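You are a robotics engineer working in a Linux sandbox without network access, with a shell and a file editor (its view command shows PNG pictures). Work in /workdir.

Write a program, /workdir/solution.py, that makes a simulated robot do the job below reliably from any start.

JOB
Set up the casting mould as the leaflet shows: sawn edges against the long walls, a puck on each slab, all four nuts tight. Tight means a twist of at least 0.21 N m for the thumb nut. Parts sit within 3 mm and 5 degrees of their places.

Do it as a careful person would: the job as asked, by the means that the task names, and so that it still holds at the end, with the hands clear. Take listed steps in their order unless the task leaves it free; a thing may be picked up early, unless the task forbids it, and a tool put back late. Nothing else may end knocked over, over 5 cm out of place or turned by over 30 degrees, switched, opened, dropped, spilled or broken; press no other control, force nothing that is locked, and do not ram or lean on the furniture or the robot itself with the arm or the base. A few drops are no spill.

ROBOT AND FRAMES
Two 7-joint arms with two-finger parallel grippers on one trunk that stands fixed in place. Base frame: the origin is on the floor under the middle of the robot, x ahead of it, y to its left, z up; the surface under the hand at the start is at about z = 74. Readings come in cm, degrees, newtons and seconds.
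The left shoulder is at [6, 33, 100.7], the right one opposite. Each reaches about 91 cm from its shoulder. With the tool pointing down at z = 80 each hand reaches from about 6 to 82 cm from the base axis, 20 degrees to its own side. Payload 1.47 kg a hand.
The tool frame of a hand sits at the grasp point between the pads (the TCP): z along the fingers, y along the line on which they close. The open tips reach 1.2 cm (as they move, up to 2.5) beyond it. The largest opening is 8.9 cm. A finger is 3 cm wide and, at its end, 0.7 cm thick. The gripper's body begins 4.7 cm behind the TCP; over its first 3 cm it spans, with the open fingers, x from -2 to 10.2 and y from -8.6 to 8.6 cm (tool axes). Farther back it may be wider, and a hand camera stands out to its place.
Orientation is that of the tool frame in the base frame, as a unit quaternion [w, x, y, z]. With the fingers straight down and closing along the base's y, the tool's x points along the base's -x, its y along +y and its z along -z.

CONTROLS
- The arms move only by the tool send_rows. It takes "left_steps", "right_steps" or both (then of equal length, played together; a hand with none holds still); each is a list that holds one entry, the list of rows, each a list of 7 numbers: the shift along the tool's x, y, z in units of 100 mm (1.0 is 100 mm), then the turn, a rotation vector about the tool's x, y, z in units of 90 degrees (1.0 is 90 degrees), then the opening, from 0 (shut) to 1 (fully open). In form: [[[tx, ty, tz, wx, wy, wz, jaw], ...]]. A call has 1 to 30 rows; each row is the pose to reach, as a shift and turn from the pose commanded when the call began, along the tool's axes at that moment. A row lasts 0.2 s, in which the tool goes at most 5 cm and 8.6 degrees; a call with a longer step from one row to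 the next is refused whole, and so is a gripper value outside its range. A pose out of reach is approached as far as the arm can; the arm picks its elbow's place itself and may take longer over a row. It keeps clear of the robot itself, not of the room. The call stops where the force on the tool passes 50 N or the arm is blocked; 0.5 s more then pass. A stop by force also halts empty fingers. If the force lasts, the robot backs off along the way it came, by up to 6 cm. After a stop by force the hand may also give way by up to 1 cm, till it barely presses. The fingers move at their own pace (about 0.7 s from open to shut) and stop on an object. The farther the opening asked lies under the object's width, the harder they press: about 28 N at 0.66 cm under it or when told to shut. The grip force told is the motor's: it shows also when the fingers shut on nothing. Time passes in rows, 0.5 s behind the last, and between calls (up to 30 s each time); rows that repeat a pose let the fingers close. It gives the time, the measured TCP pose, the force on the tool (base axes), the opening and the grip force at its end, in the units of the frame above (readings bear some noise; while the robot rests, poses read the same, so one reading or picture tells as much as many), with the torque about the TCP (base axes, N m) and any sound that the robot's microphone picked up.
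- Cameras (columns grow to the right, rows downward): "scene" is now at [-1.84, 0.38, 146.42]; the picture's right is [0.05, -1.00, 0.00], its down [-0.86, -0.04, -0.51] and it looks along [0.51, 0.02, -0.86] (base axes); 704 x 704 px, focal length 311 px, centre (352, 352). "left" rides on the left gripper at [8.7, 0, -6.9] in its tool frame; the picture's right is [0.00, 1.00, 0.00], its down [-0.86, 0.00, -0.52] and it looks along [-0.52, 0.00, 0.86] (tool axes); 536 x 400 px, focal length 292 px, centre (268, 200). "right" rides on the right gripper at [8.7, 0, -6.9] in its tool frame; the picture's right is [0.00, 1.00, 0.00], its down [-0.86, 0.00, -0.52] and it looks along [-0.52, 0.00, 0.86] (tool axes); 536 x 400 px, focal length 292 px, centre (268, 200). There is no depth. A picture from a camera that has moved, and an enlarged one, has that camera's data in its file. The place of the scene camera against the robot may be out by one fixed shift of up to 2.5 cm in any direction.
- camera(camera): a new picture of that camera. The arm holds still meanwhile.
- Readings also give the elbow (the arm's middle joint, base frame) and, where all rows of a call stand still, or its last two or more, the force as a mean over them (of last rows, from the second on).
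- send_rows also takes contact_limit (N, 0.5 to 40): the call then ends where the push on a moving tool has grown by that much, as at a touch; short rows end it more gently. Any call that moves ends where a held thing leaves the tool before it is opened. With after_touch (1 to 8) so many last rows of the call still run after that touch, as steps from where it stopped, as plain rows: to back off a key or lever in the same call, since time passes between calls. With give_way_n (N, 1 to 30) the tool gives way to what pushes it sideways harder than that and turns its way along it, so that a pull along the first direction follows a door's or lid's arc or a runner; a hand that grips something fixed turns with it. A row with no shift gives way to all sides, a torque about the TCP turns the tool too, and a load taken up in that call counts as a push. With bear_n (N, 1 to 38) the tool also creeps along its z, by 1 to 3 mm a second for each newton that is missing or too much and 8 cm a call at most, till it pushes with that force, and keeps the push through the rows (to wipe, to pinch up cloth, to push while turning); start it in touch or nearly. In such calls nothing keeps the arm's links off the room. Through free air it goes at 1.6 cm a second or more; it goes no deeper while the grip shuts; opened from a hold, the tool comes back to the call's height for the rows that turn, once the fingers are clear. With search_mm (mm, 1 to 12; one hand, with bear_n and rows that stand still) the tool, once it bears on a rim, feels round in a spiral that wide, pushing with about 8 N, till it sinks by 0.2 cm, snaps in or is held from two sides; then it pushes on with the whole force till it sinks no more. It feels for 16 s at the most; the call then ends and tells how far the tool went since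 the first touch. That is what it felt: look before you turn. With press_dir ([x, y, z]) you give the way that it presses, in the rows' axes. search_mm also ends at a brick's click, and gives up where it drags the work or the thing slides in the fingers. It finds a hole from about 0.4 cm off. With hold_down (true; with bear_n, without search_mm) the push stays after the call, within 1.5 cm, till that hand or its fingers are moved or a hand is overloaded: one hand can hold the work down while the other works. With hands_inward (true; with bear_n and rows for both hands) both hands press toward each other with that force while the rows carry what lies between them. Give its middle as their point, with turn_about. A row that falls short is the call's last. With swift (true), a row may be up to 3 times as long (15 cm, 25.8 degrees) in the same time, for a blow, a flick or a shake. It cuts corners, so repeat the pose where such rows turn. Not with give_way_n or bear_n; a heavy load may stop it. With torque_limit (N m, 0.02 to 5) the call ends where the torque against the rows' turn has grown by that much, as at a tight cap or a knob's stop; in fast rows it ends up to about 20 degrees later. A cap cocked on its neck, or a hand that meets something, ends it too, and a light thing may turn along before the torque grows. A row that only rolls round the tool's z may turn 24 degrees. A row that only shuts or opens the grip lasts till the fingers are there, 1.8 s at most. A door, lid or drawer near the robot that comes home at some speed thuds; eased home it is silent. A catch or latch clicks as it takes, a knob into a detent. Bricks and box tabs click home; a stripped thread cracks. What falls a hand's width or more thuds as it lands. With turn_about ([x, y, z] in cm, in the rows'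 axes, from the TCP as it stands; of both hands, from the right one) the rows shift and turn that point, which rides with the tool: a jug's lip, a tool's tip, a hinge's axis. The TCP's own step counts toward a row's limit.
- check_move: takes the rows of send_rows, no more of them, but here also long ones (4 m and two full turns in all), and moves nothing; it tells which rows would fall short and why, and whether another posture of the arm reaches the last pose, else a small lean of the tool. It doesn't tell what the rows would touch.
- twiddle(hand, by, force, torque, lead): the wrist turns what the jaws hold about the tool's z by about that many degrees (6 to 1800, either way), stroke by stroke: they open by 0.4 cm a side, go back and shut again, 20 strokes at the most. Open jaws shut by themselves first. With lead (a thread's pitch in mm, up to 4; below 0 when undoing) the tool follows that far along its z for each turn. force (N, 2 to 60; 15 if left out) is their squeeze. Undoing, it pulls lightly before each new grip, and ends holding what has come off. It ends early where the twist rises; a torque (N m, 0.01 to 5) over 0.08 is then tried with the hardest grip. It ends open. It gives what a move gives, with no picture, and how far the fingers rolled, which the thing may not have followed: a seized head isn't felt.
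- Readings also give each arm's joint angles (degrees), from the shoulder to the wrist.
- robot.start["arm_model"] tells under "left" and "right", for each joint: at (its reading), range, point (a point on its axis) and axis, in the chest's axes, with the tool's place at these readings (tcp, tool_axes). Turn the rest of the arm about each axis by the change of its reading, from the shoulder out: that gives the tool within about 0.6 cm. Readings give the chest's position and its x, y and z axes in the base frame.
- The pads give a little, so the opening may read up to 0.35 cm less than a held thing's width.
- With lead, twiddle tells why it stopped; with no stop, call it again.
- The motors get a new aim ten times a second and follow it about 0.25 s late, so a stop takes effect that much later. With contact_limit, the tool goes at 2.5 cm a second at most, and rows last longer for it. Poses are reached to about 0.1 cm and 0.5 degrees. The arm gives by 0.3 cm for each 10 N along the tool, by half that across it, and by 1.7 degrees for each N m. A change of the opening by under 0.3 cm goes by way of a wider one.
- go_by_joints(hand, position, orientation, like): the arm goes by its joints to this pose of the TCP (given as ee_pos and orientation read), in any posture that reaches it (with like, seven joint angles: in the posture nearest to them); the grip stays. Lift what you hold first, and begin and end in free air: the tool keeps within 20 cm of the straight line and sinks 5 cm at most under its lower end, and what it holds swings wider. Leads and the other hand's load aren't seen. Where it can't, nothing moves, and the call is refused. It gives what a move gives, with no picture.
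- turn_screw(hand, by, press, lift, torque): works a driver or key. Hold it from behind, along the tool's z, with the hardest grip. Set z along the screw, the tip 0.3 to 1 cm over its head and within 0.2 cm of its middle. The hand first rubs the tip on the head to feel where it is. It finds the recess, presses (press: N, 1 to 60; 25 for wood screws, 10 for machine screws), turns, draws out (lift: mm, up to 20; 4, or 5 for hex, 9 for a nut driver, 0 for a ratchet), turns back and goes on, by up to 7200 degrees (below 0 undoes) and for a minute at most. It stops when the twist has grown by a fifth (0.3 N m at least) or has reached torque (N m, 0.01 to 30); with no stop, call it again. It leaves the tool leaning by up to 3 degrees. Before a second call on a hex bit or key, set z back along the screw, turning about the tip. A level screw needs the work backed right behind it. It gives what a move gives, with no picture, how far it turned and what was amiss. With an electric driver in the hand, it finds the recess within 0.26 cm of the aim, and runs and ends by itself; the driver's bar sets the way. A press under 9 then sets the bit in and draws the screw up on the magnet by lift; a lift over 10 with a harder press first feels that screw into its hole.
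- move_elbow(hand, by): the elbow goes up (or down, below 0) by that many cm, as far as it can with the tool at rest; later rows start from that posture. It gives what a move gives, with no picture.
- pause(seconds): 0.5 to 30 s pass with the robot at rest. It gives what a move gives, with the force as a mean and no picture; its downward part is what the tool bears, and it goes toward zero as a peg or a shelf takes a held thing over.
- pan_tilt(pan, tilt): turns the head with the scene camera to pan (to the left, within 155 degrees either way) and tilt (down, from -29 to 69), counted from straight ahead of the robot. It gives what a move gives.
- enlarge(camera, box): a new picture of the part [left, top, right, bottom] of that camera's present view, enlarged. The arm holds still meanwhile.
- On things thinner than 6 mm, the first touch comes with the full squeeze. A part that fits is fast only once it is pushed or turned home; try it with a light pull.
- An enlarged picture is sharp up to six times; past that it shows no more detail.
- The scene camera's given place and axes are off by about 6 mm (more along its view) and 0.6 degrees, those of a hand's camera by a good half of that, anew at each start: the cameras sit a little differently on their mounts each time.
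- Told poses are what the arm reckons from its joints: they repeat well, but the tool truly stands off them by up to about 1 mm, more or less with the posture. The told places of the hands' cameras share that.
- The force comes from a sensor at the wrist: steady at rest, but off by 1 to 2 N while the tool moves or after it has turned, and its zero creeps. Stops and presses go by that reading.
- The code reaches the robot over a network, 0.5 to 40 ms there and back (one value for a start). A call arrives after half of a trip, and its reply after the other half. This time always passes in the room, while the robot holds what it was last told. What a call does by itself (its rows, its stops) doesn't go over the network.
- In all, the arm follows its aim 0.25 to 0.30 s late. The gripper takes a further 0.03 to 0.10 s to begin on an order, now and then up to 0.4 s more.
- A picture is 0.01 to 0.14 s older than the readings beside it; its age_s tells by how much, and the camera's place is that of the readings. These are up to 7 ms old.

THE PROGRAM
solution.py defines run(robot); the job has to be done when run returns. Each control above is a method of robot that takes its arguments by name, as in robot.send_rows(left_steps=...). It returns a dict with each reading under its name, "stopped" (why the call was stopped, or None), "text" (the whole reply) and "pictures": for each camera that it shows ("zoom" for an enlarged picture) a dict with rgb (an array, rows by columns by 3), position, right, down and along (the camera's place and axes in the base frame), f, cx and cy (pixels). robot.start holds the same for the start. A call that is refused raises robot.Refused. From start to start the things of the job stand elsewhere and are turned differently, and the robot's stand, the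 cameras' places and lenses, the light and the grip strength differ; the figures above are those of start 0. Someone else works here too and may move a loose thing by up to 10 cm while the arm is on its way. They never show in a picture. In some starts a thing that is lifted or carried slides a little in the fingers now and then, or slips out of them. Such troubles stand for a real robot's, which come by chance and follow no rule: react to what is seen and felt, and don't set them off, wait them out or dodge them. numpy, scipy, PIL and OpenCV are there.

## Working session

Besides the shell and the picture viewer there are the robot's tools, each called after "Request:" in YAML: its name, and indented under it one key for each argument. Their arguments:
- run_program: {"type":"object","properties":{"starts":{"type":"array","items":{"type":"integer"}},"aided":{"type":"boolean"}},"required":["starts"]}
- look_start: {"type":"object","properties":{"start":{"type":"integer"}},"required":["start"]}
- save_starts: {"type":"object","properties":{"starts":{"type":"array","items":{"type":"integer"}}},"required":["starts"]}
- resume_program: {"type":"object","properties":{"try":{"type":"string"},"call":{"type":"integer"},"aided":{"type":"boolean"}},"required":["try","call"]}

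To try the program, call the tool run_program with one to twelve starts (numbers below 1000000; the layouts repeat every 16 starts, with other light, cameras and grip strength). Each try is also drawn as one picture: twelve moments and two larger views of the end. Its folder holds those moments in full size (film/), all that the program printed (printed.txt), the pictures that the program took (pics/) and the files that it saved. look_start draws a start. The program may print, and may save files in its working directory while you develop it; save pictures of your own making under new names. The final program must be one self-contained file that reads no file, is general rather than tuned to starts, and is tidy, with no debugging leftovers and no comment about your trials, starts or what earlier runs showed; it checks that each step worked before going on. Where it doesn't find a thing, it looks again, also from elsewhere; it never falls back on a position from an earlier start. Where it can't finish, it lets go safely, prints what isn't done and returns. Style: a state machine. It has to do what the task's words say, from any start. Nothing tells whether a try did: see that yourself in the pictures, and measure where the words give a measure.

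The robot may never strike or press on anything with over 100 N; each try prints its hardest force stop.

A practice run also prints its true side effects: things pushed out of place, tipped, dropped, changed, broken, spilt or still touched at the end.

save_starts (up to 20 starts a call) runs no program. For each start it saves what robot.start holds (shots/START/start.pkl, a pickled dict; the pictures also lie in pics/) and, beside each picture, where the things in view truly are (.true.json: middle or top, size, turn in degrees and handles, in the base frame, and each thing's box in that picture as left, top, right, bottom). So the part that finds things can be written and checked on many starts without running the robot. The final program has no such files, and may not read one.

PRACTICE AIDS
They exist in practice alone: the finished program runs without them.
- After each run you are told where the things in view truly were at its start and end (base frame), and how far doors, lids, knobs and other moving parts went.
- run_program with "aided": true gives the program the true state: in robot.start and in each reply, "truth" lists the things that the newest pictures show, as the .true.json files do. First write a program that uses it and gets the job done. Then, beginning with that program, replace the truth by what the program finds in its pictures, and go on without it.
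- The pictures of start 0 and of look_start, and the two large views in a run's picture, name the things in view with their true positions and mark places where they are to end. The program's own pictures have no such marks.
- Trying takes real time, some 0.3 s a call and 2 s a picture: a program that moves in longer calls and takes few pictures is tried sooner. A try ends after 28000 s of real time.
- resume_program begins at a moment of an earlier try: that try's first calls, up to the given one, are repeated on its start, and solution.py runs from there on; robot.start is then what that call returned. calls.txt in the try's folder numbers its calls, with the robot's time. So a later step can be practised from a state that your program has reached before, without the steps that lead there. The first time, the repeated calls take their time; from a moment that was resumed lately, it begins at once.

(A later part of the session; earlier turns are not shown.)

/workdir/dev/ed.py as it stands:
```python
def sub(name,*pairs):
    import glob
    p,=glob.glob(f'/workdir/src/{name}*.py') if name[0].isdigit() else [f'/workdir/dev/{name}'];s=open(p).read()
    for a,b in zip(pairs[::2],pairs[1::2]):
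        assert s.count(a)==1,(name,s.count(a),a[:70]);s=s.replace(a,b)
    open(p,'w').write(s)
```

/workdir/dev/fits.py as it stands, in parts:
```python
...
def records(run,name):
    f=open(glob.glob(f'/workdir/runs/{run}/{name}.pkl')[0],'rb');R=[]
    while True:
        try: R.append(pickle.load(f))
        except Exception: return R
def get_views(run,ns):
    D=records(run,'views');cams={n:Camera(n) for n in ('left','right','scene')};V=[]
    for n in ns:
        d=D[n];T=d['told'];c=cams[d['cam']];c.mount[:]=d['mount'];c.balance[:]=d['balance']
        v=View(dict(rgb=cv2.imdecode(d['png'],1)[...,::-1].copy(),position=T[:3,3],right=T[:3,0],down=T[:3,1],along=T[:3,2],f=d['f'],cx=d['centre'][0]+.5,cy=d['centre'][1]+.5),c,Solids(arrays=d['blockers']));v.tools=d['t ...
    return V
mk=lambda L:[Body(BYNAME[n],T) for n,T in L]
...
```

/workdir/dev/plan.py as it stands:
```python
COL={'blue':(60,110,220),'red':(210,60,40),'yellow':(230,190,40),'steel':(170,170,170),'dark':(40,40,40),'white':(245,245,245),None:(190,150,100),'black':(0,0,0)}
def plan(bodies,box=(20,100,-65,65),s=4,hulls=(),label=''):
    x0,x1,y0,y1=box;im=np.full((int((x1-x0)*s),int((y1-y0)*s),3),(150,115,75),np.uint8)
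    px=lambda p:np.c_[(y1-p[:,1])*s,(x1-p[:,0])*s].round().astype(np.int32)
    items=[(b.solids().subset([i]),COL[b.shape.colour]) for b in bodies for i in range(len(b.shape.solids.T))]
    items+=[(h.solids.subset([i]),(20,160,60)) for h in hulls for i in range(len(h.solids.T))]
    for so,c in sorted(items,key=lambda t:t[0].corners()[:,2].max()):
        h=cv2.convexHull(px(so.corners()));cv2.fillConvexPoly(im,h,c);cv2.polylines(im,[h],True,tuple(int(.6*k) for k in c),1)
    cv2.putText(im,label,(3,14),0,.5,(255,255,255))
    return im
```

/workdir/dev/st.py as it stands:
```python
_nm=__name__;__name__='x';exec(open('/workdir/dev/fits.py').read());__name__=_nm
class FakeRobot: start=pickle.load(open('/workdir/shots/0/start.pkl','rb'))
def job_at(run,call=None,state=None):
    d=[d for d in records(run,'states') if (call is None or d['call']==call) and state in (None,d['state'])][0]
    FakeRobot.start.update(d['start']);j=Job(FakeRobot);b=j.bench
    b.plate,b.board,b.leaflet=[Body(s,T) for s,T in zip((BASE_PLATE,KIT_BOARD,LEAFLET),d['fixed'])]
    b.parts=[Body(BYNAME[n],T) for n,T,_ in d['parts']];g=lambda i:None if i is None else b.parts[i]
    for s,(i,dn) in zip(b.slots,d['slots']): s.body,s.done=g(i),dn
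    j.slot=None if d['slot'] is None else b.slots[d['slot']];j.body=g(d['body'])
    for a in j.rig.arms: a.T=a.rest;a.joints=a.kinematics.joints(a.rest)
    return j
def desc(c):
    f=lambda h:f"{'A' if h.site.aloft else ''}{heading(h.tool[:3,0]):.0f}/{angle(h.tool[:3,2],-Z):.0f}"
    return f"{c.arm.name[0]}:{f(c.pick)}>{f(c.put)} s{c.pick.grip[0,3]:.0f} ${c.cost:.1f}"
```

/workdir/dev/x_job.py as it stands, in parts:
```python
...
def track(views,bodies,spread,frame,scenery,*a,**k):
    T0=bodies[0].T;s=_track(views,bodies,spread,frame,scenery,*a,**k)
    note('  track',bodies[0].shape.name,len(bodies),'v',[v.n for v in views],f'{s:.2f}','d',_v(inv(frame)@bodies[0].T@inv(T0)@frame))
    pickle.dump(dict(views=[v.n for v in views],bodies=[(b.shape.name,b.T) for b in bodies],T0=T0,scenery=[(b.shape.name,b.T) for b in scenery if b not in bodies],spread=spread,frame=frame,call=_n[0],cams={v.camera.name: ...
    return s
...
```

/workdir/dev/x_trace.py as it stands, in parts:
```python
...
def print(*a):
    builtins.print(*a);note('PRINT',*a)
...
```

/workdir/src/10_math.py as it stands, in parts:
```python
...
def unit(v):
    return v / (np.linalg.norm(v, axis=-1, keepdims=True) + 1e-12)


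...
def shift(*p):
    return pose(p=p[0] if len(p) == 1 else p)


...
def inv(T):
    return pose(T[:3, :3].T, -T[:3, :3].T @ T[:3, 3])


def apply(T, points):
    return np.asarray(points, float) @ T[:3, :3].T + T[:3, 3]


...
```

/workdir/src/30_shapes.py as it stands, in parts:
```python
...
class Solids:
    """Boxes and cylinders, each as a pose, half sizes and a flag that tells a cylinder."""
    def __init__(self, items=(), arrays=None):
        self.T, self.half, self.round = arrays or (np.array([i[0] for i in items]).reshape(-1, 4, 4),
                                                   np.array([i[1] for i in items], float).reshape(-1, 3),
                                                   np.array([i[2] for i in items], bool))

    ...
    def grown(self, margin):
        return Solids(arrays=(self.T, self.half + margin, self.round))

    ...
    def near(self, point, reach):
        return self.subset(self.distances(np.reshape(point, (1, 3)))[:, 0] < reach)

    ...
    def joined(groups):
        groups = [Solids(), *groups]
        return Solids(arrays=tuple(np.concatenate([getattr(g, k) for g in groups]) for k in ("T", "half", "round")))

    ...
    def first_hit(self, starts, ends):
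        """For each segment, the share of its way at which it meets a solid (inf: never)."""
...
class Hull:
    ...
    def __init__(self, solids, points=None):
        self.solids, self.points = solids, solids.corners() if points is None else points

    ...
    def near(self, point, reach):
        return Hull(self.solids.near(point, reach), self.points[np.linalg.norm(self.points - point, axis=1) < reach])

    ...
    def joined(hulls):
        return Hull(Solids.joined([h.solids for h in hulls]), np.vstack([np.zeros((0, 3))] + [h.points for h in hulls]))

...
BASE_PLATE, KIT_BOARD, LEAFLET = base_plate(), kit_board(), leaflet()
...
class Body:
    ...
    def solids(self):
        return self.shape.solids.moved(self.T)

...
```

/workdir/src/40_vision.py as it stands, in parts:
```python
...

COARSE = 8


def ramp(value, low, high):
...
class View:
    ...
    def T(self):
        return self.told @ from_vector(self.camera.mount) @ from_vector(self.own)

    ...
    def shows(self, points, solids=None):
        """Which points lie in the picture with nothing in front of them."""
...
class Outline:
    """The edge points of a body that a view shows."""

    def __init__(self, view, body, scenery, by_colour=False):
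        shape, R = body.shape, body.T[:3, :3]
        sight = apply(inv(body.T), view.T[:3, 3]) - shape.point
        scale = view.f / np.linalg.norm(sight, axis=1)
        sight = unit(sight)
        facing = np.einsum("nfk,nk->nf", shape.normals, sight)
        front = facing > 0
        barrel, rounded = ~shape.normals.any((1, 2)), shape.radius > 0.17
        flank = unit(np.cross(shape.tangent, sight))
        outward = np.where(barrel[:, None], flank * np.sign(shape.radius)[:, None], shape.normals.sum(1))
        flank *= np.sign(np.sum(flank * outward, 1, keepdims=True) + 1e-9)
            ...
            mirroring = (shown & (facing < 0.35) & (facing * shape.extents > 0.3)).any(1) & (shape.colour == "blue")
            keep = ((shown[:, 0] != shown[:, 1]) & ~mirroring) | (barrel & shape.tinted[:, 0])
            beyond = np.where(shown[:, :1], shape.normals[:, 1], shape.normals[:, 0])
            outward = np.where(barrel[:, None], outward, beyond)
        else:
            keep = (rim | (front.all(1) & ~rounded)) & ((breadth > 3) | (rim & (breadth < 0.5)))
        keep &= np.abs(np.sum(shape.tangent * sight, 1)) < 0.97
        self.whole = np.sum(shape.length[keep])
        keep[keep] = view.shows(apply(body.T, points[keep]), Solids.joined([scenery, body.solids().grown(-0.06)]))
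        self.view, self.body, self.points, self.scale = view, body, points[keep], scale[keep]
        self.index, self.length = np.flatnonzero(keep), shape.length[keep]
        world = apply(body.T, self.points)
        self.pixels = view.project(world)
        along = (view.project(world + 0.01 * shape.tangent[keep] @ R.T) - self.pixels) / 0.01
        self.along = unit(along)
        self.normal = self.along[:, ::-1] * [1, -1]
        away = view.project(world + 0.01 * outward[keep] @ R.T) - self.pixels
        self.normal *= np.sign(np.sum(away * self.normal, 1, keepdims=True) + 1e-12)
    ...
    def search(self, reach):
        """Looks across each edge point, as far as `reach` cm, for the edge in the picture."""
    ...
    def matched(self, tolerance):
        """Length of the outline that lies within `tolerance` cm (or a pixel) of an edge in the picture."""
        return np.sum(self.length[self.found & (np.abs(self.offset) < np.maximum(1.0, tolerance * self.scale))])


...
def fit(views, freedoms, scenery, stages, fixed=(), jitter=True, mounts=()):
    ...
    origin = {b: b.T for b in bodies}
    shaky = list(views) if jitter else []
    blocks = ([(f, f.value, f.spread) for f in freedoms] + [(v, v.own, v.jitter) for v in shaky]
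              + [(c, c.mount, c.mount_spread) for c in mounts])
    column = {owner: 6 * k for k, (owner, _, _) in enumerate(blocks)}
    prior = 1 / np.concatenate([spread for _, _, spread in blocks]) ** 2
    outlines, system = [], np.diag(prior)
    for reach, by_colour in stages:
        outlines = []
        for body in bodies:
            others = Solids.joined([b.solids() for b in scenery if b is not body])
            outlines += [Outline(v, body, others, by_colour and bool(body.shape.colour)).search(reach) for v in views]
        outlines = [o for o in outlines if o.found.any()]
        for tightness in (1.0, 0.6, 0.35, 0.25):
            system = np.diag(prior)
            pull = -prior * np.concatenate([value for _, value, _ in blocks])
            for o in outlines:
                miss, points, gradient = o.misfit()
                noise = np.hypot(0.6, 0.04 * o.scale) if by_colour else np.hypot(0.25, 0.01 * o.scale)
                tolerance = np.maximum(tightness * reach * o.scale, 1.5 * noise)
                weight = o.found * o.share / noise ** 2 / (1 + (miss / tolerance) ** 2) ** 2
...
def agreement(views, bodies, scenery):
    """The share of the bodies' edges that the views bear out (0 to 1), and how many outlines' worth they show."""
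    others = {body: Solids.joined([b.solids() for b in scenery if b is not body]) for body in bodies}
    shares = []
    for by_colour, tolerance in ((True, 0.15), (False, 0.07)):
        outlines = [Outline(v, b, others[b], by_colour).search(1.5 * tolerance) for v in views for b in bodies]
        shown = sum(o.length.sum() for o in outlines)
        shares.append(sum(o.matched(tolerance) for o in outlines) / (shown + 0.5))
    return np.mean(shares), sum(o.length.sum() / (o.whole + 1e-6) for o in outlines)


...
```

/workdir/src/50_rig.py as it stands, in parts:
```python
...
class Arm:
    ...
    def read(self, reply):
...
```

View /workdir/m.png

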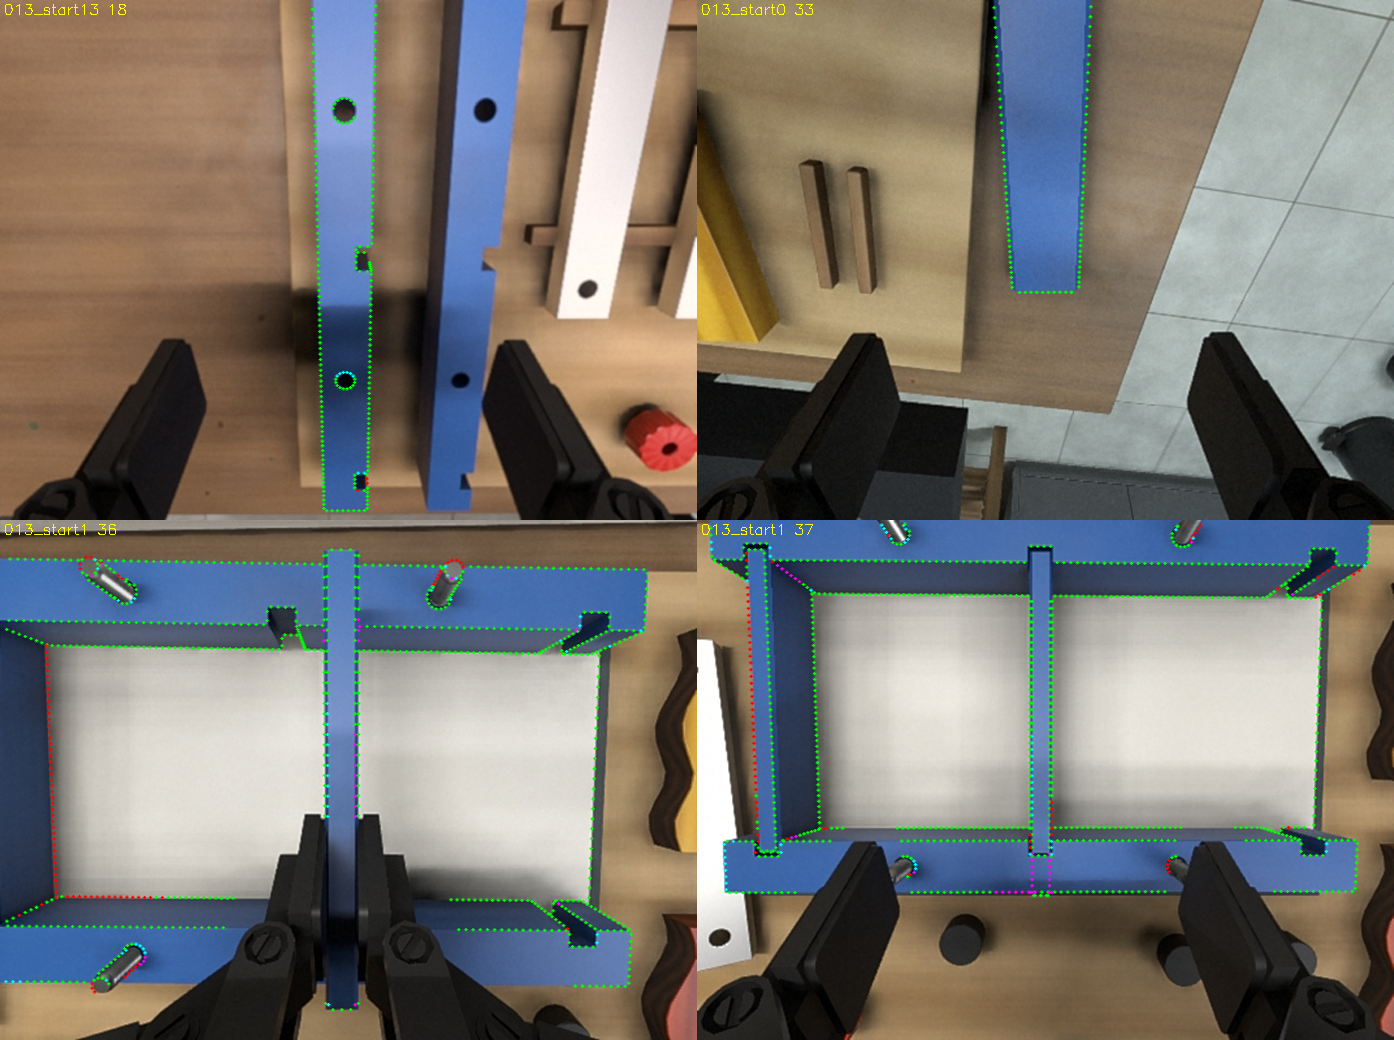

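```bash
cd /workdir && sed -n 1,245p src/30_shapes.py; grep -n "Outline(" src/* dev/*.py | grep -v "^dev/t"
```

```text
# ---------------------------------------------------------------------------
# Shapes of the kit and of the gripper
# ---------------------------------------------------------------------------

PLATE = (19.0, 30.0, 1.5)
STUD_X, STUD_Y, STUD_HEIGHT, STUD_RADIUS = 7.4, 6.25, 5.5, 0.39
HOLE_RADIUS = 0.475
GROOVE_STEP, GROOVE_WIDTH, GROOVE_DEPTH = 12.5, 1.15, 0.7
LIVE_EDGE = [1.78, 2.07, 2.16, 1.86, 1.46, 1.36, 1.66, 1.96, 2.06, 1.86, 1.47, 1.08, 0.78, 0.86, 1.19]
KNOB_RADIUS, KNOB_FOOT, COLLAR_RADIUS, BORE_RADIUS = 1.58, -0.3, 0.7, 0.46
BOARD = (-22.0, 11.0, -43.5, 43.5)
LEAFLET_SIZE = (42.2, 30.1)
TABLE_TOP, BOARD_THICKNESS, MAT_THICKNESS, RAIL_HEIGHT = 74.0, 1.4, 0.2, 1.0
BOARD_TOP = TABLE_TOP + BOARD_THICKNESS
PLATE_TOP = BOARD_TOP + MAT_THICKNESS + PLATE[2]
PAD_HALF_WIDTH, PAD_THICKNESS, PAD_LENGTH, FULL_GAP = 1.55, 0.78, 3.8, 8.88


class Solids:
    """Boxes and cylinders, each as a pose, half sizes and a flag that tells a cylinder."""

    def __init__(self, items=(), arrays=None):
        self.T, self.half, self.round = arrays or (np.array([i[0] for i in items]).reshape(-1, 4, 4),
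                                                   np.array([i[1] for i in items], float).reshape(-1, 3),
                                                   np.array([i[2] for i in items], bool))

    def moved(self, T):
        return Solids(arrays=(T @ self.T, self.half, self.round))

    def grown(self, margin):
        return Solids(arrays=(self.T, self.half + margin, self.round))

    def subset(self, keep):
        return Solids(arrays=(self.T[keep], self.half[keep], self.round[keep]))

    def near(self, point, reach):
        return self.subset(self.distances(np.reshape(point, (1, 3)))[:, 0] < reach)

    @staticmethod
    def joined(groups):
        groups = [Solids(), *groups]
        return Solids(arrays=tuple(np.concatenate([getattr(g, k) for g in groups]) for k in ("T", "half", "round")))

    def local(self, points):
        return (points[None] - self.T[:, None, :3, 3]) @ self.T[:, :3, :3]

    def distances(self, points):
        """Signed distance of every point from every solid."""
        q = np.abs(self.local(points))
        q[self.round, :, 0] = np.hypot(q[self.round, :, 0], q[self.round, :, 1])
        q[self.round, :, 1] = -99
        q -= self.half[:, None]
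        outside = np.maximum(q, 0)
        deepest = np.maximum(np.maximum(q[..., 0], q[..., 1]), q[..., 2])
        return np.sqrt(np.einsum("spk,spk->sp", outside, outside)) + np.minimum(deepest, 0)

    def distance(self, points):
        return self.distances(points).min(0, initial=99.0)

    def nearest(self, points, enough):
        """The least distance of any point, if that is under `enough`."""
        extent = np.einsum("sij,sj->si", np.abs(self.T[:, :3, :3]), self.half) + enough
        low, high = self.T[:, :3, 3] - extent, self.T[:, :3, 3] + extent
        points = points[np.all((points > low.min(0, initial=1e9)) & (points < high.max(0, initial=-1e9)), 1)]
        if not len(points):
            return enough
        close = np.all((low < points.max(0)) & (high > points.min(0)), 1)
        return min(enough, self.subset(close).distance(points).min())

    def first_hit(self, starts, ends):
        """For each segment, the share of its way at which it meets a solid (inf: never)."""
        a = self.local(starts)
        d = self.local(np.broadcast_to(ends, starts.shape)) - a
        d[np.abs(d) < 1e-9] = 1e-9
        middle, half = -a / d, self.half[:, None] / np.abs(d)
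        ar, dr = a[self.round, :, :2], d[self.round, :, :2]
        square = np.sum(dr * dr, -1)
        nearest = -np.sum(ar * dr, -1) / square
        chord = (self.half[self.round, :1] ** 2 - np.sum((ar + nearest[..., None] * dr) ** 2, -1)) / square
        middle[self.round, :, :2] = nearest[..., None]
        half[self.round, :, :2] = (np.sign(chord) * np.sqrt(np.abs(chord)))[..., None]
        low, high = middle - half, middle + half
        enter = np.maximum(np.maximum(low[..., 0], low[..., 1]), np.maximum(low[..., 2], 0))
        leave = np.minimum(np.minimum(high[..., 0], high[..., 1]), np.minimum(high[..., 2], 1))
        return np.where(enter < leave, enter, np.inf).min(0, initial=np.inf)

    def corners(self):
        signs = np.array(list(itertools.product((-1, 1), repeat=3)), float)
        ring = np.array([[np.cos(a), np.sin(a), z] for a in np.radians(range(0, 360, 30)) for z in (-1, 1)])
        return np.vstack([apply(T, (ring if r else signs) * h) for T, h, r in zip(self.T, self.half, self.round)])


class Hull:
    """Solids with points on their edges, to tell how near two things come."""

    def __init__(self, solids, points=None):
        self.solids, self.points = solids, solids.corners() if points is None else points

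    def moved(self, T):
        return Hull(self.solids.moved(T), apply(T, self.points))

    def near(self, point, reach):
        return Hull(self.solids.near(point, reach), self.points[np.linalg.norm(self.points - point, axis=1) < reach])

    @staticmethod
    def joined(hulls):
        return Hull(Solids.joined([h.solids for h in hulls]), np.vstack([np.zeros((0, 3))] + [h.points for h in hulls]))

    def gap(self, other, enough=3.0):
        return min(self.solids.nearest(other.points, enough), other.solids.nearest(self.points, enough))


def block(x0, x1, y0, y1, z0, z1):
    low, high = np.array([x0, y0, z0]), np.array([x1, y1, z1])
    return shift((low + high) / 2), np.abs(high - low) / 2, False


def cylinder(x, y, radius, z0, z1):
    return shift(x, y, (z0 + z1) / 2), (radius, radius, (z1 - z0) / 2), True


def rod(a, b, radius):
    return *beam(a, b, unit(np.cross(b - a, [0.3, 0.9, 0.1])), radius, radius)[:2], True


def beam(a, b, across, half_width, half_thickness):
    a, b = np.array(a, float), np.array(b, float)
    along = unit(b - a)
    R = np.column_stack([across, np.cross(along, across), along])
    return pose(R, (a + b) / 2), (half_width, half_thickness, np.linalg.norm(b - a) / 2), False


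class Shape:
    """What a thing is made of (solids) and what can be seen of it (points along its edges).

    Each edge point has its tangent and, for both faces that meet there, the normal, the extent and
    whether the face has the thing's colour. Points with a radius lie on the axis of a round edge.
    Long edges count for less than their length, so that ends, holes and grooves have a say.
    """

    def __init__(self, name, colour, solids, spacing=0.3):
        self.name, self.colour, self.spacing = name, colour, spacing
        self.solids = Solids(solids)
        self.corners = self.solids.corners()
        self.half = np.abs(self.corners).max(0)
        self.round = bool(self.solids.round.all())
        self.flips = [np.eye(4)]
        self.rows = np.zeros((0, 18))

    point = property(lambda self: self.rows[:, 0:3])
    tangent = property(lambda self: self.rows[:, 3:6])
    normals = property(lambda self: self.rows[:, 6:12].reshape(-1, 2, 3))
    extents = property(lambda self: self.rows[:, 12:14])
    tinted = property(lambda self: self.rows[:, 14:16] > 0)
    radius = property(lambda self: self.rows[:, 16])
    length = property(lambda self: self.rows[:, 17])

    def hull(self):
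        return Hull(self.solids, np.vstack([self.corners, self.point[::2]]))

    def resting(self, T, level):
        """The pose, raised or lowered till the shape's lowest corner is at a level."""
        return raised(T, level - apply(T, self.corners)[:, 2].min())

    def edge(self, a, b, normals=np.zeros((2, 3)), extents=(9, 9), tinted=(0, 0), radius=0.0):
        a, b = np.array(a, float), np.array(b, float)
        size = np.linalg.norm(b - a)
        n = max(1, round(size / self.spacing))
        worth = min(size, 4 * (size / 4) ** 0.3)
        rest = np.r_[unit(b - a), np.ravel(normals), extents, tinted, radius, worth / n]
        self.rows = np.vstack([self.rows] + [np.r_[a + (b - a) * (k + 0.5) / n, rest] for k in range(n)])

    def prism(self, outline, low, high, breadth, face=1, sides=1, levels=(1, -1)):
        """Edges of an outline (material to its left) that is drawn up from low to high."""
        corners = np.c_[outline, np.zeros(len(outline))]
        steps = np.roll(corners, -1, 0) - corners
        normals, sizes = np.cross(unit(steps), Z), np.linalg.norm(steps, axis=1)
        sides = np.broadcast_to(sides, len(corners))
        for i, a in enumerate(corners):
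            for up in levels:
                lift = Z * (high if up > 0 else low)
                self.edge(a + lift, a + steps[i] + lift, (up * Z, normals[i]), (breadth, high - low),
                          (face, sides[i]) if sides[i] >= 0 else (0, 0))
            if np.cross(normals[i - 1], normals[i])[2] > 0.7:
                self.edge(a + low * Z, a + high * Z, normals[[i - 1, i]], sizes[[i - 1, i]],
                          sides[[i - 1, i]] if min(sides[[i - 1, i]]) >= 0 else (0, 0))
        return self

    def bevelled(self, radius):
        """Rounds off the level edges that the shape has so far."""
        level = np.abs(self.tangent[:, 2]) < 0.5
        self.rows[level, 0:3] -= radius * self.normals[level].sum(1)
        self.rows[level, 16] = radius
        return self

    def hole(self, x, radius, low, high):
        return self.prism(circle(radius, 16)[::-1] + [x, 0], low, high, 0.8, sides=-1)

    def same_when_flipped(self, *axes):
        self.flips += [turn(axis, 180) for axis in axes]
        return self


def circle(radius, n):
    a = np.arange(n) * 2 * np.pi / n
    return np.c_[np.cos(a), np.sin(a)] * radius / np.cos(np.pi / n)


def rectangle(x0, x1, y0, y1):
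    return [(x0, y0), (x1, y0), (x1, y1), (x0, y1)]


def short_wall(inset=0.1, lead_in=0.22):
    x, y, z = 6.8, 0.5, 1.7
    shape = Shape("short wall", "blue", [block(-x, x, -y, y, -z, z)]).same_when_flipped(X, Y, Z)
    body, face = (np.c_[rectangle(-a, a, -b, b), np.zeros(4)] for a, b in ((x, y), (x - inset, y - inset)))
    for k, up in itertools.product(range(4), (Z, -Z)):
        side = np.cross(unit(body[k] - body[k - 1]), Z)
        slope = unit(lead_in * side + inset * up)
        shape.edge(face[k - 1] + z * up, face[k] + z * up, (up, slope), (2 * y, 2 * z), (1, 1))
        shape.edge(body[k - 1] + (z - lead_in) * up, body[k] + (z - lead_in) * up, (slope, side), (0, 0), (1, 1))
    return shape.prism(body[:, :2], lead_in - z, z - lead_in, 2 * y, levels=())


def long_wall():
    x, y, z = 14.5, 1.2, 1.7
    floor = y - GROOVE_DEPTH
    outline, sides, cuts = [(-x, y), (-x, -y), (x, -y), (x, y)], [1, 1, 1, 1], [x]
    for middle in (GROOVE_STEP, 0, -GROOVE_STEP):
        a, b = middle + GROOVE_WIDTH / 2, middle - GROOVE_WIDTH / 2
        outline += [(a, y), (a, floor), (b, floor), (b, y)]
        sides += [-1, -1, -1, 1]
        cuts += [a, b]
    ribs = [block(a, b, -y, y, -z, z) for a, b in np.reshape(cuts + [-x], (-1, 2))]
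    shape = Shape("long wall", "blue", [block(-x, x, -y, floor, -z, z)] + ribs).same_when_flipped(Y)
    shape.prism(outline, -z, z, 2 * y, sides=sides).bevelled(0.03)
    return shape.hole(STUD_Y, HOLE_RADIUS, -z, z).hole(-STUD_Y, HOLE_RADIUS, -z, z)


def clamp_bar():
    x, y, z = 9.0, 1.3, 0.6
    shape = Shape("clamp bar", "steel", [block(-x, x, -y, y, -z, z)]).same_when_flipped(X, Y, Z)
    shape.prism(rectangle(-x, x, -y, y), -z, z, 2 * y, sides=0).bevelled(0.04)
src/40_vision.py:238:            outlines += [Outline(v, body, others, by_colour and bool(body.shape.colour)).search(reach) for v in views]
src/40_vision.py:276:        outlines = [Outline(v, b, others[b], by_colour).search(1.5 * tolerance) for v in views for b in bodies]
dev/env.py:42:        o=Outline(v,b,others).search(.1);px=v.project(apply(b.T,b.shape.corners));c=(px.min(0)+px.max(0))/2;w=np.ptp(px,axis=0).max()*.6+8;s=size/2/w
dev/fits.py:25:                outs+=[Outline(v,b,Solids.joined([c.solids() for c in S if c is not b])).search(.08) for b in B]
```

```bash
cd /workdir/dev && export OMP_NUM_THREADS=1 OPENBLAS_NUM_THREADS=1; cat ed.py; grep -n "LIKELY" ../src/45_find.py | head -3; python3 - <<'E'
from ed import sub
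sub('40','''COARSE = 8
''','''COARSE = 8
LOOK_ALIKES = {"steel": "white", "white": "steel", "red": "scarlet"}
''',
'''    def __init__(self, view, body, scenery, by_colour=False):
        shape, R = body.shape, body.T[:3, :3]
''','''    def __init__(self, view, body, scenery, by_colour=False):
        shape, R, others = body.shape, body.T[:3, :3], [b for b in scenery if b is not body]
''',
'''        keep[keep] = view.shows(apply(body.T, points[keep]), Solids.joined([scenery, body.solids().grown(-0.06)]))
''','''        keep[keep] = view.shows(apply(body.T, points[keep]), Solids.joined([b.solids() for b in others] + [body.solids().grown(-0.06)]))
        alike = [b.solids() for b in others if b.shape.colour in (shape.colour, LOOK_ALIKES.get(shape.colour, shape.colour))]
        if by_colour and alike and keep.any():
            beside = apply(body.T, points[keep] + 0.2 * flank[keep])
            behind = beside + 30 * unit(beside - view.T[:3, 3])
            keep[keep] = np.isinf(Solids.joined(alike).near(body.p, shape.half[0] + 15).first_hit(beside, behind))
''',
'''        outlines = []
        for body in bodies:
            others = Solids.joined([b.solids() for b in scenery if b is not body])
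            outlines += [Outline(v, body, others, by_colour and bool(body.shape.colour)).search(reach) for v in views]
''','''        outlines = [Outline(v, b, scenery, by_colour and bool(b.shape.colour)).search(reach) for b in bodies for v in views]
''',
'''    others = {body: Solids.joined([b.solids() for b in scenery if b is not body]) for body in bodies}
''','',
'Outline(v, b, others[b], by_colour)','Outline(v, b, scenery, by_colour)')
E
sed -i 's/Outline(v,b,Solids.joined(\[c.solids() for c in S if c is not b\]))/Outline(v,b,S)/' fits.py; sed -n 36,46p env.py; grep -n "class Body" -A32 ../src/30_shapes.py
cat > t30.py <<'E'
exec(open('/workdir/dev/st.py').read())
def shares(views,B,S):
    r=[]
    for bc,tol in((True,.15),(False,.07)):
        O=[Outline(v,b,S,bc).search(1.5*tol) for v in views for b in B];sh=sum(o.length.sum() for o in O);r+=[sum(o.matched(tol) for o in O)/(sh+.5),sh]
    return '%.2f(%2.0f) %.2f(%2.0f)'%tuple(r)
for run in sys.argv[1:]:
  for r in records(run,'fits')[1:]:
    V=get_views(run,r['views']);B=mk(r['bodies']);S=B+mk(r['scenery']);s=shares(V,B,S)
    if len(B)==1 and B[0].shape is not BASE_PLATE:
        B[0].T=B[0].T@shift(2,0,0);s+='  | off: '+shares(V,B,S)
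    print(run[4:],r['views'],B[0].shape.name[:5],s)
E
python3 t30.py 013_start0 013_start1
```

```text
def sub(name,*pairs):
    import glob
    p,=glob.glob(f'/workdir/src/{name}*.py') if name[0].isdigit() else [f'/workdir/dev/{name}'];s=open(p).read()
    for a,b in zip(pairs[::2],pairs[1::2]):
        assert s.count(a)==1,(name,s.count(a),a[:70]);s=s.replace(a,b)
    open(p,'w').write(s)
180:SURE, LIKELY = 0.85, 0.55
190:        if score > LIKELY and all(body.hull().gap(b.hull()) > -0.48 for b in scenery if b.shape is not KIT_BOARD):
    for v,o in zip(V,O): v.own[:]=o
    return V,cams,Body(BASE_PLATE,P),Body(KIT_BOARD,B)
BYNAME={s.name:s for s in list(KIT)+[BASE_PLATE,KIT_BOARD]}
def crops(V,b,sc,n=5,size=300,mask=False):
    ims=[];others=Solids.joined([c.solids() for c in sc if c is not b])
    for v in best_views(V,b,sc,n):
        o=Outline(v,b,others).search(.1);px=v.project(apply(b.T,b.shape.corners));c=(px.min(0)+px.max(0))/2;w=np.ptp(px,axis=0).max()*.6+8;s=size/2/w
        M=np.array([[s,0,size/2-s*c[0]],[0,s,size/2-s*c[1]]]);im=cv2.warpAffine(v.raw,M,(size,size),flags=cv2.INTER_CUBIC)
        if mask: im=cv2.warpAffine((255*np.dstack([v.mask(b.shape.colour)]*3)).astype(np.uint8),M,(size,size))
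        for p,f in zip(o.pixels,o.found): cv2.circle(im,tuple(((p*s+M[:,2])*8).astype(int)),7,(0,255,0) if f else (255,0,255),-1,cv2.LINE_AA,3)
        ims.append(im)
386:class Body:
387-    """A thing at a pose."""
388-
389-    def __init__(self, shape, T):
390-        self.shape, self.T, self.score = shape, T, 1.0
391-
392-    p = property(lambda self: self.T[:3, 3])
393-
394-    def solids(self):
395-        return self.shape.solids.moved(self.T)
396-
397-    def hull(self):
398-        return self.shape.hull.moved(self.T)
399-
400-    def bottom(self):
401-        return apply(self.T, self.shape.corners)[:, 2].min()
402-
403-    def moved_since(self, T):
404-        """How far any corner is from where it was at the pose T."""
405-        return np.linalg.norm(apply(self.T, self.shape.corners) - apply(T, self.shape.corners), axis=1).max()
start0 [18] long  0.78(19) 0.99(33)  | off: 0.82(18) 0.54(31)
start0 [19] base  0.93( 9) 0.92(30)
start0 [19] long  0.93( 7) 0.96(14)  | off: 0.93( 7) 0.55(12)
start0 [20] base  0.73(11) 0.93(30)
start0 [20] long  0.98(20) 0.97(32)  | off: 0.77(21) 0.59(33)
start0 [21] long  0.98(20) 0.99(34)  | off: 0.83(18) 0.55(31)
start0 [22] base  0.88(21) 0.88(63)
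start0 [22] long  0.93( 7) 0.97(14)  | off: 0.93( 6) 0.46(14)
start0 [22, 23] long  0.83(30) 0.40(61)  | off: 0.47(30) 0.17(61)
start0 [24] base  0.85(17) 0.91(49)
start0 [24] long  0.87(20) 0.97(32)  | off: 0.84(18) 0.53(32)
start0 [25] short 0.96(13) 0.78(26)  | off: 0.70(16) 0.62(27)
start0 [26] base  0.95(33) 0.64(65)
start0 [26, 27] short 0.86(10) 0.54(33)  | off: 0.37(15) 0.38(35)
start0 [28] base  0.97(37) 0.98(72)
start0 [28] short 0.89( 8) 0.72(25)  | off: 0.81( 9) 0.61(24)
start0 [29] short 0.96(12) 0.73(26)  | off: 0.72(13) 0.59(26)
start0 [30] base  0.90(38) 0.74(95)
start0 [30, 31] short 0.74( 9) 0.42(31)  | off: 0.39(11) 0.30(32)
start0 [32] base  0.93(51) 0.82(112)
start0 [32] short 0.94( 8) 0.71(25)  | off: 0.89(10) 0.57(24)
start0 [33] short 0.95(13) 0.96(13)  | off: 0.72(12) 0.72(12)
start1 [18] long  0.97(19) 0.97(33)  | off: 0.78(18) 0.48(31)
start1 [19] long  0.92( 6) 0.92(10)  | off: 0.92( 6) 0.56(10)
start1 [20] long  0.97(19) 0.98(33)  | off: 0.93(16) 0.56(30)
start1 [21, 22] base  0.90(30) 0.86(97)
start1 [21, 22] long  0.77(24) 0.76(53)  | off: 0.60(26) 0.40(63)
start1 [23, 24] base  0.88(41) 0.69(83)
start1 [23] long  0.82(33) 0.82(42)  | off: 0.58(33) 0.54(45)
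start1 [25] long  0.80(19) 0.93(34)  | off: 0.81(18) 0.51(31)
start1 [26] base  0.82(18) 0.74(53)
start1 [26] long  0.93( 6) 0.94(13)  | off: 0.93( 6) 0.55(11)
start1 [27] base  0.67(17) 0.72(47)
start1 [27] long  0.97(19) 0.95(31)  | off: 0.75(21) 0.55(32)
start1 [28] short 0.96(12) 0.73(26)  | off: 0.74(14) 0.52(27)
start1 [29] short 0.82( 6) 0.81(12)  | off: 0.55( 8) 0.52(14)
start1 [30] short 0.96(12) 0.87(26)  | off: 0.72(13) 0.70(26)
start1 [31] short 0.96(13) 0.79(26)  | off: 0.72(13) 0.62(26)
start1 [32] base  0.88(27) 0.84(54)
start1 [32, 33] short 0.80(11) 0.77(32)  | off: 0.36(17) 0.45(35)
start1 [34] base  0.79(29) 0.87(81)
start1 [34] short 0.91( 9) 0.81(26)  | off: 0.85(11) 0.71(24)
start1 [35] short 0.96(13) 0.82(26)  | off: 0.80(12) 0.68(24)
start1 [36] base  0.97(16) 0.89(121)
start1 [36] short 0.93( 6) 0.74(15)  | off: 0.77( 5) 0.64(15)
start1 [37] base  0.91(41) 0.89(130)
start1 [37] short 0.86(11) 0.77(24)  | off: 0.95( 9) 0.82(26)
```

```bash
cd /workdir/dev && export OMP_NUM_THREADS=1 OPENBLAS_NUM_THREADS=1; sed -i 's/o=Outline(v,b,others).search(.1)/o=Outline(v,b,sc).search(.1)/' env.py; sed -i 's/pickle.dump(dict(views=\[v.n for v in views\],/pickle.dump(dict(views=[v.n for v in views],own=[v.own.copy() for v in views],/' x_job.py
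cat > t31.py <<'E'
exec(open('/workdir/dev/st.py').read())
import collections
for run,n in (('013_start0',29),('013_start1',31),('013_start1',36),('013_start0',32)):
    r=[r for r in records(run,'fits') if r['views']==[n]][-1]
    V=get_views(run,r['views']);B=mk(r['bodies']);S=B+mk(r['scenery'])
    o=Outline(V[0],B[0],S).search(.105);sh=B[0].shape;G=collections.defaultdict(list)
    for k,i in enumerate(o.index):
        t=np.abs(sh.tangent[i]).argmax();p=sh.point[i].round(2).copy();p[t]=np.nan;G[str(p)].append(k)
    print(run,n,'eye',apply(inv(B[0].T),V[0].T[:3,3]))
    for g,k in G.items(): print('  ',g,len(k),'len %.1f found %.2f off %.3f'%(o.length[k].sum(),o.found[k].mean(),np.median((o.offset/o.scale)[k])))
E
python3 t31.py
```

```text
013_start0 29 eye [ 8.459 -0.121 15.782]
   [-6.7  nan  1.7] 3 len 0.8 found 1.00 off 0.006
   [ nan -0.4  1.7] 45 len 5.7 found 1.00 off 0.006
   [  nan -0.5   1.48] 45 len 5.8 found 0.91 off -0.009
   [6.7 nan 1.7] 3 len 0.8 found 1.00 off -0.006
   [ 6.8    nan -1.48] 3 len 1.0 found 1.00 off 0.022
   [nan 0.4 1.7] 45 len 5.7 found 1.00 off -0.002
   [ nan 0.5  1.48] 45 len 5.8 found 1.00 off 0.000
013_start1 31 eye [-4.056 -0.094 17.701]
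   [-6.7  nan  1.7] 3 len 0.8 found 1.00 off -0.025
   [-6.8    nan  1.48] 3 len 1.0 found 1.00 off 0.003
   [ nan -0.4  1.7] 45 len 5.7 found 1.00 off -0.016
   [  nan -0.5   1.48] 45 len 5.8 found 0.98 off 0.000
   [6.7 nan 1.7] 3 len 0.8 found 1.00 off -0.001
   [nan 0.4 1.7] 45 len 5.7 found 1.00 off -0.017
   [ nan 0.5  1.48] 45 len 5.8 found 1.00 off 0.001
013_start1 36 eye [ 0.668 -0.197 12.73 ]
   [-6.7  nan  1.7] 3 len 0.8 found 1.00 off -0.001
   [ nan -0.4  1.7] 27 len 3.4 found 0.96 off -0.008
   [  nan -0.5   1.48] 27 len 3.5 found 1.00 off -0.003
   [6.7 nan 1.7] 3 len 0.8 found 1.00 off 0.002
   [nan 0.4 1.7] 27 len 3.4 found 1.00 off -0.011
   [ nan 0.5  1.48] 27 len 3.5 found 1.00 off -0.006
013_start0 32 eye [ 8.46   0.116 15.928]
   [-6.7  nan  1.7] 3 len 0.8 found 1.00 off 0.007
   [ nan -0.4  1.7] 45 len 5.7 found 1.00 off 0.081
   [  nan -0.5   1.48] 45 len 5.8 found 1.00 off -0.002
   [6.7 nan 1.7] 3 len 0.8 found 1.00 off 0.002
   [nan 0.4 1.7] 45 len 5.7 found 1.00 off -0.008
   [ nan 0.5  1.48] 45 len 5.8 found 0.93 off -0.002
```

```bash
cd /workdir/dev && export OMP_NUM_THREADS=1 OPENBLAS_NUM_THREADS=1; cat t12.py; sed -n 128,216p ../src/45_find.py
```

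```text
exec(open('env.py').read())
from multiprocessing import Pool
def one(k):
    V,cams,plate,board=calibrated(k);V=V[1:4]+V[5:];sc=[plate,board];TB=[Body(TABLE,shift(0,0,74))];t=time.time();out=[]
    area=(plate.p[:2]+[-28,-56],plate.p[:2]+[16,64],79.5)
    for rnd in range(2):
        for s,n in KIT.items():
            m=n-sum(b.shape is s for b in sc)
            if m and (rnd or s in (LONG_WALL,BAR)+SLABS): sc+=find(V,s,sc+TB,area,m)
        if not rnd:
            calibrate(V,plate,sc[2:],((.5,False),(.3,False)));calibrate(V,plate,sc[2:])
            sc=sc[:2]+[b for b in sc[2:] if b.score>.75]
    for s,n in KIT.items():
        F=[b for b in sc if b.shape is s]
        T=[x for x in truth(k) if x['shape'] is s];o=[]
        for b in F:
            d=min([np.linalg.norm(b.p-x['centre']) for x in T]+[9]);x=min(T,key=lambda x:np.linalg.norm(b.p-x['centre']))
            tl=angle(b.T[:3,2],Z);tt=x['tilt']
            if s not in(NUT,)+SLABS: tl=min(tl,180-tl);tt=min(tt,180-tt)
            o.append(f'{100*b.score:.0f}'+(f'(t{tl:.0f})' if d>2 and s is NUT else f'[d{d:.2f} t{tl:.0f}/{tt}]' if d>.2 or abs(tl-tt)>4 else ''))
        out.append(s.name[:2]+' '+' '.join(o)+' MISSING'*(n-len(F)))
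    print(k,f'{time.time()-t:.0f}s',' | '.join(out),flush=True)
    return k,[(b.shape.name,b.T) for b in sc]
if __name__=='__main__':
    K=[int(a) for a in sys.argv[1:]] or range(16,32)
    R=dict(Pool(2).map(one,K))
    if len(K)==16: pickle.dump(R,open('found.pkl','wb'))
    yaws = [0] if shape.round else np.arange(0, 180, 40 / half_x)
    scores = []
    for yaw in yaws:
        inner, outer = (stencil(half_x + m, half_y + m, yaw, cell, half_x + 2) for m in (-0.15, 0.9))
        kernel = inner / inner.sum() - (0.8 if shape.round else 0.4) * (outer - inner) / np.sum(outer - inner)
        scores.append(np.atleast_3d(cv2.filter2D(plan, -1, kernel, borderType=cv2.BORDER_CONSTANT)).max(2))
    scores, places = np.array(scores), []
    while len(places) < count and scores.max() > 0.12:
        k, i, j = np.unravel_index(scores.argmax(), scores.shape)
        T = shift(*grid[i, j, 0, :2], 0) @ turn(Z, yaws[k])
        x, y, _ = np.moveaxis(apply(inv(T), grid[:, :, 0]), -1, 0)
        inside = (np.abs(x) < half_x + 0.3) & (np.abs(y) < half_y + 0.5)
        scores[:, inside] = 0
        mass = filled[inside] ** 4
        if mass.sum() > 0.01:
            heights = mass @ grid[0, 0, :, 2] / (mass.sum(1) + 1e-6)
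            along, weight = x[inside], mass.sum(1)
            level = np.average(heights, weights=weight)
            slope = np.sum(weight * along * (heights - level)) / np.sum(weight * (along ** 2 + 2))
            places.append(raised(T, level) @ turn(Y, 0 if shape.round else -np.degrees(np.arctan(slope))))
    return places


def loose(body, scale=1.0):
    """The freedom of a thing that may lie any way."""
    turns = [30, 30, 0.01] if body.shape.round else [20, 10, 10]
    return Freedom(body, scale * np.array([1.5, 1.5, 1.5, *turns]), body.T)


def best_views(views, body, scenery, count=5):
    """The views that show the most of a body."""
    others = Solids.joined([b.solids() for b in scenery if b is not body])
    points = apply(body.T, body.shape.point[::5]) + 0.3 * Z
    worth = [v.shows(points, others).mean() * (v.f / np.linalg.norm(v.T[:3, 3] - body.p)) ** 0.3 for v in views]
    return [views[k] for k in np.argsort(worth)[::-1][:count] if worth[k] > 0.3]


def identify(views, shape, place, scenery):
    """Tries each way in which the shape may lie at a place. Returns the best score and body."""
    scenery = [b for b in scenery if b.solids().distance(place[None, :3, 3])[0] < shape.half[0] + 8]
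    views, best = best_views(views, Body(shape, place), scenery), (0.0, None)
    for number, way in enumerate(ways_to_lie(shape) if views else ()):
        if best[0] > SURE and number % (1 if len(shape.flips) == 4 or shape.round else 2) == 0:
            break
        body = Body(shape, place @ way)
        twins = [view.twin() for view in views]
        fit(views, [loose(body)], scenery, ROUGH + FINE[:1], jitter=False)
        fit(twins, [loose(body, 0.3)], scenery, FINE[:2])
        best = max(best, (agreement(twins, [body], scenery)[0], body), key=lambda pair: pair[0])
    return best


SURE, LIKELY = 0.85, 0.55


def find(views, shape, scenery, area, count):
    """Up to `count` more things of a shape, within an area given as two corners and a top."""
    found = []
    for place in likely_places(views, shape, scenery, area, count + 3):
        if sum(score > SURE - 0.1 for score, _ in found) >= count:
            break
        score, body = identify(views, shape, place, scenery + [b for _, b in found])
        if score > LIKELY and all(body.hull().gap(b.hull()) > -0.48 for b in scenery if b.shape is not KIT_BOARD):
            found = [(s, b) for s, b in found if s >= score or body.hull().gap(b.hull()) > -0.01]
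            if all(np.linalg.norm(body.p - b.p) > 0.8 and body.hull().gap(b.hull()) > -0.4 for _, b in found):
                found.append((score, body))
    found.sort(key=lambda pair: -pair[0])
    for score, body in found:
        body.score = score
    return [body for _, body in found[:count]]


def find_leaflet(view, plate, board):
    """The leaflet, from the corners of the largest white patch behind the board, or None."""
    white = np.uint8((view.mask("white") > 0.5) & (silhouettes(view, [board, plate]) == 0))
    for operation, size in ((cv2.MORPH_CLOSE, 3), (cv2.MORPH_OPEN, 5)):
        white = cv2.morphologyEx(white, operation, np.ones((size, size)))
    count, labels, stats, _ = cv2.connectedComponentsWithStats(white)
    if count < 2:
        return None
    pixels = np.argwhere(labels == 1 + stats[1:, cv2.CC_STAT_AREA].argmax())[:, ::-1]
    corners = pixels[(pixels @ [[-1, 1, 1, -1], [-1, -1, 1, 1]]).argmax(0)]

    def placed(q):
        return shift(q[0], q[1], TABLE_TOP) @ turn(Z, q[2])

    result = least_squares(lambda q: np.ravel(view.project(apply(placed(q), LEAFLET.face)) - corners) * 100 / view.f,
                           [board.p[0] + BOARD[1], board.p[1], 0], loss="soft_l1", f_scale=0.5)
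    return Body(LEAFLET, placed(result.x)) if np.median(np.abs(result.fun)) < 2.5 else None
```

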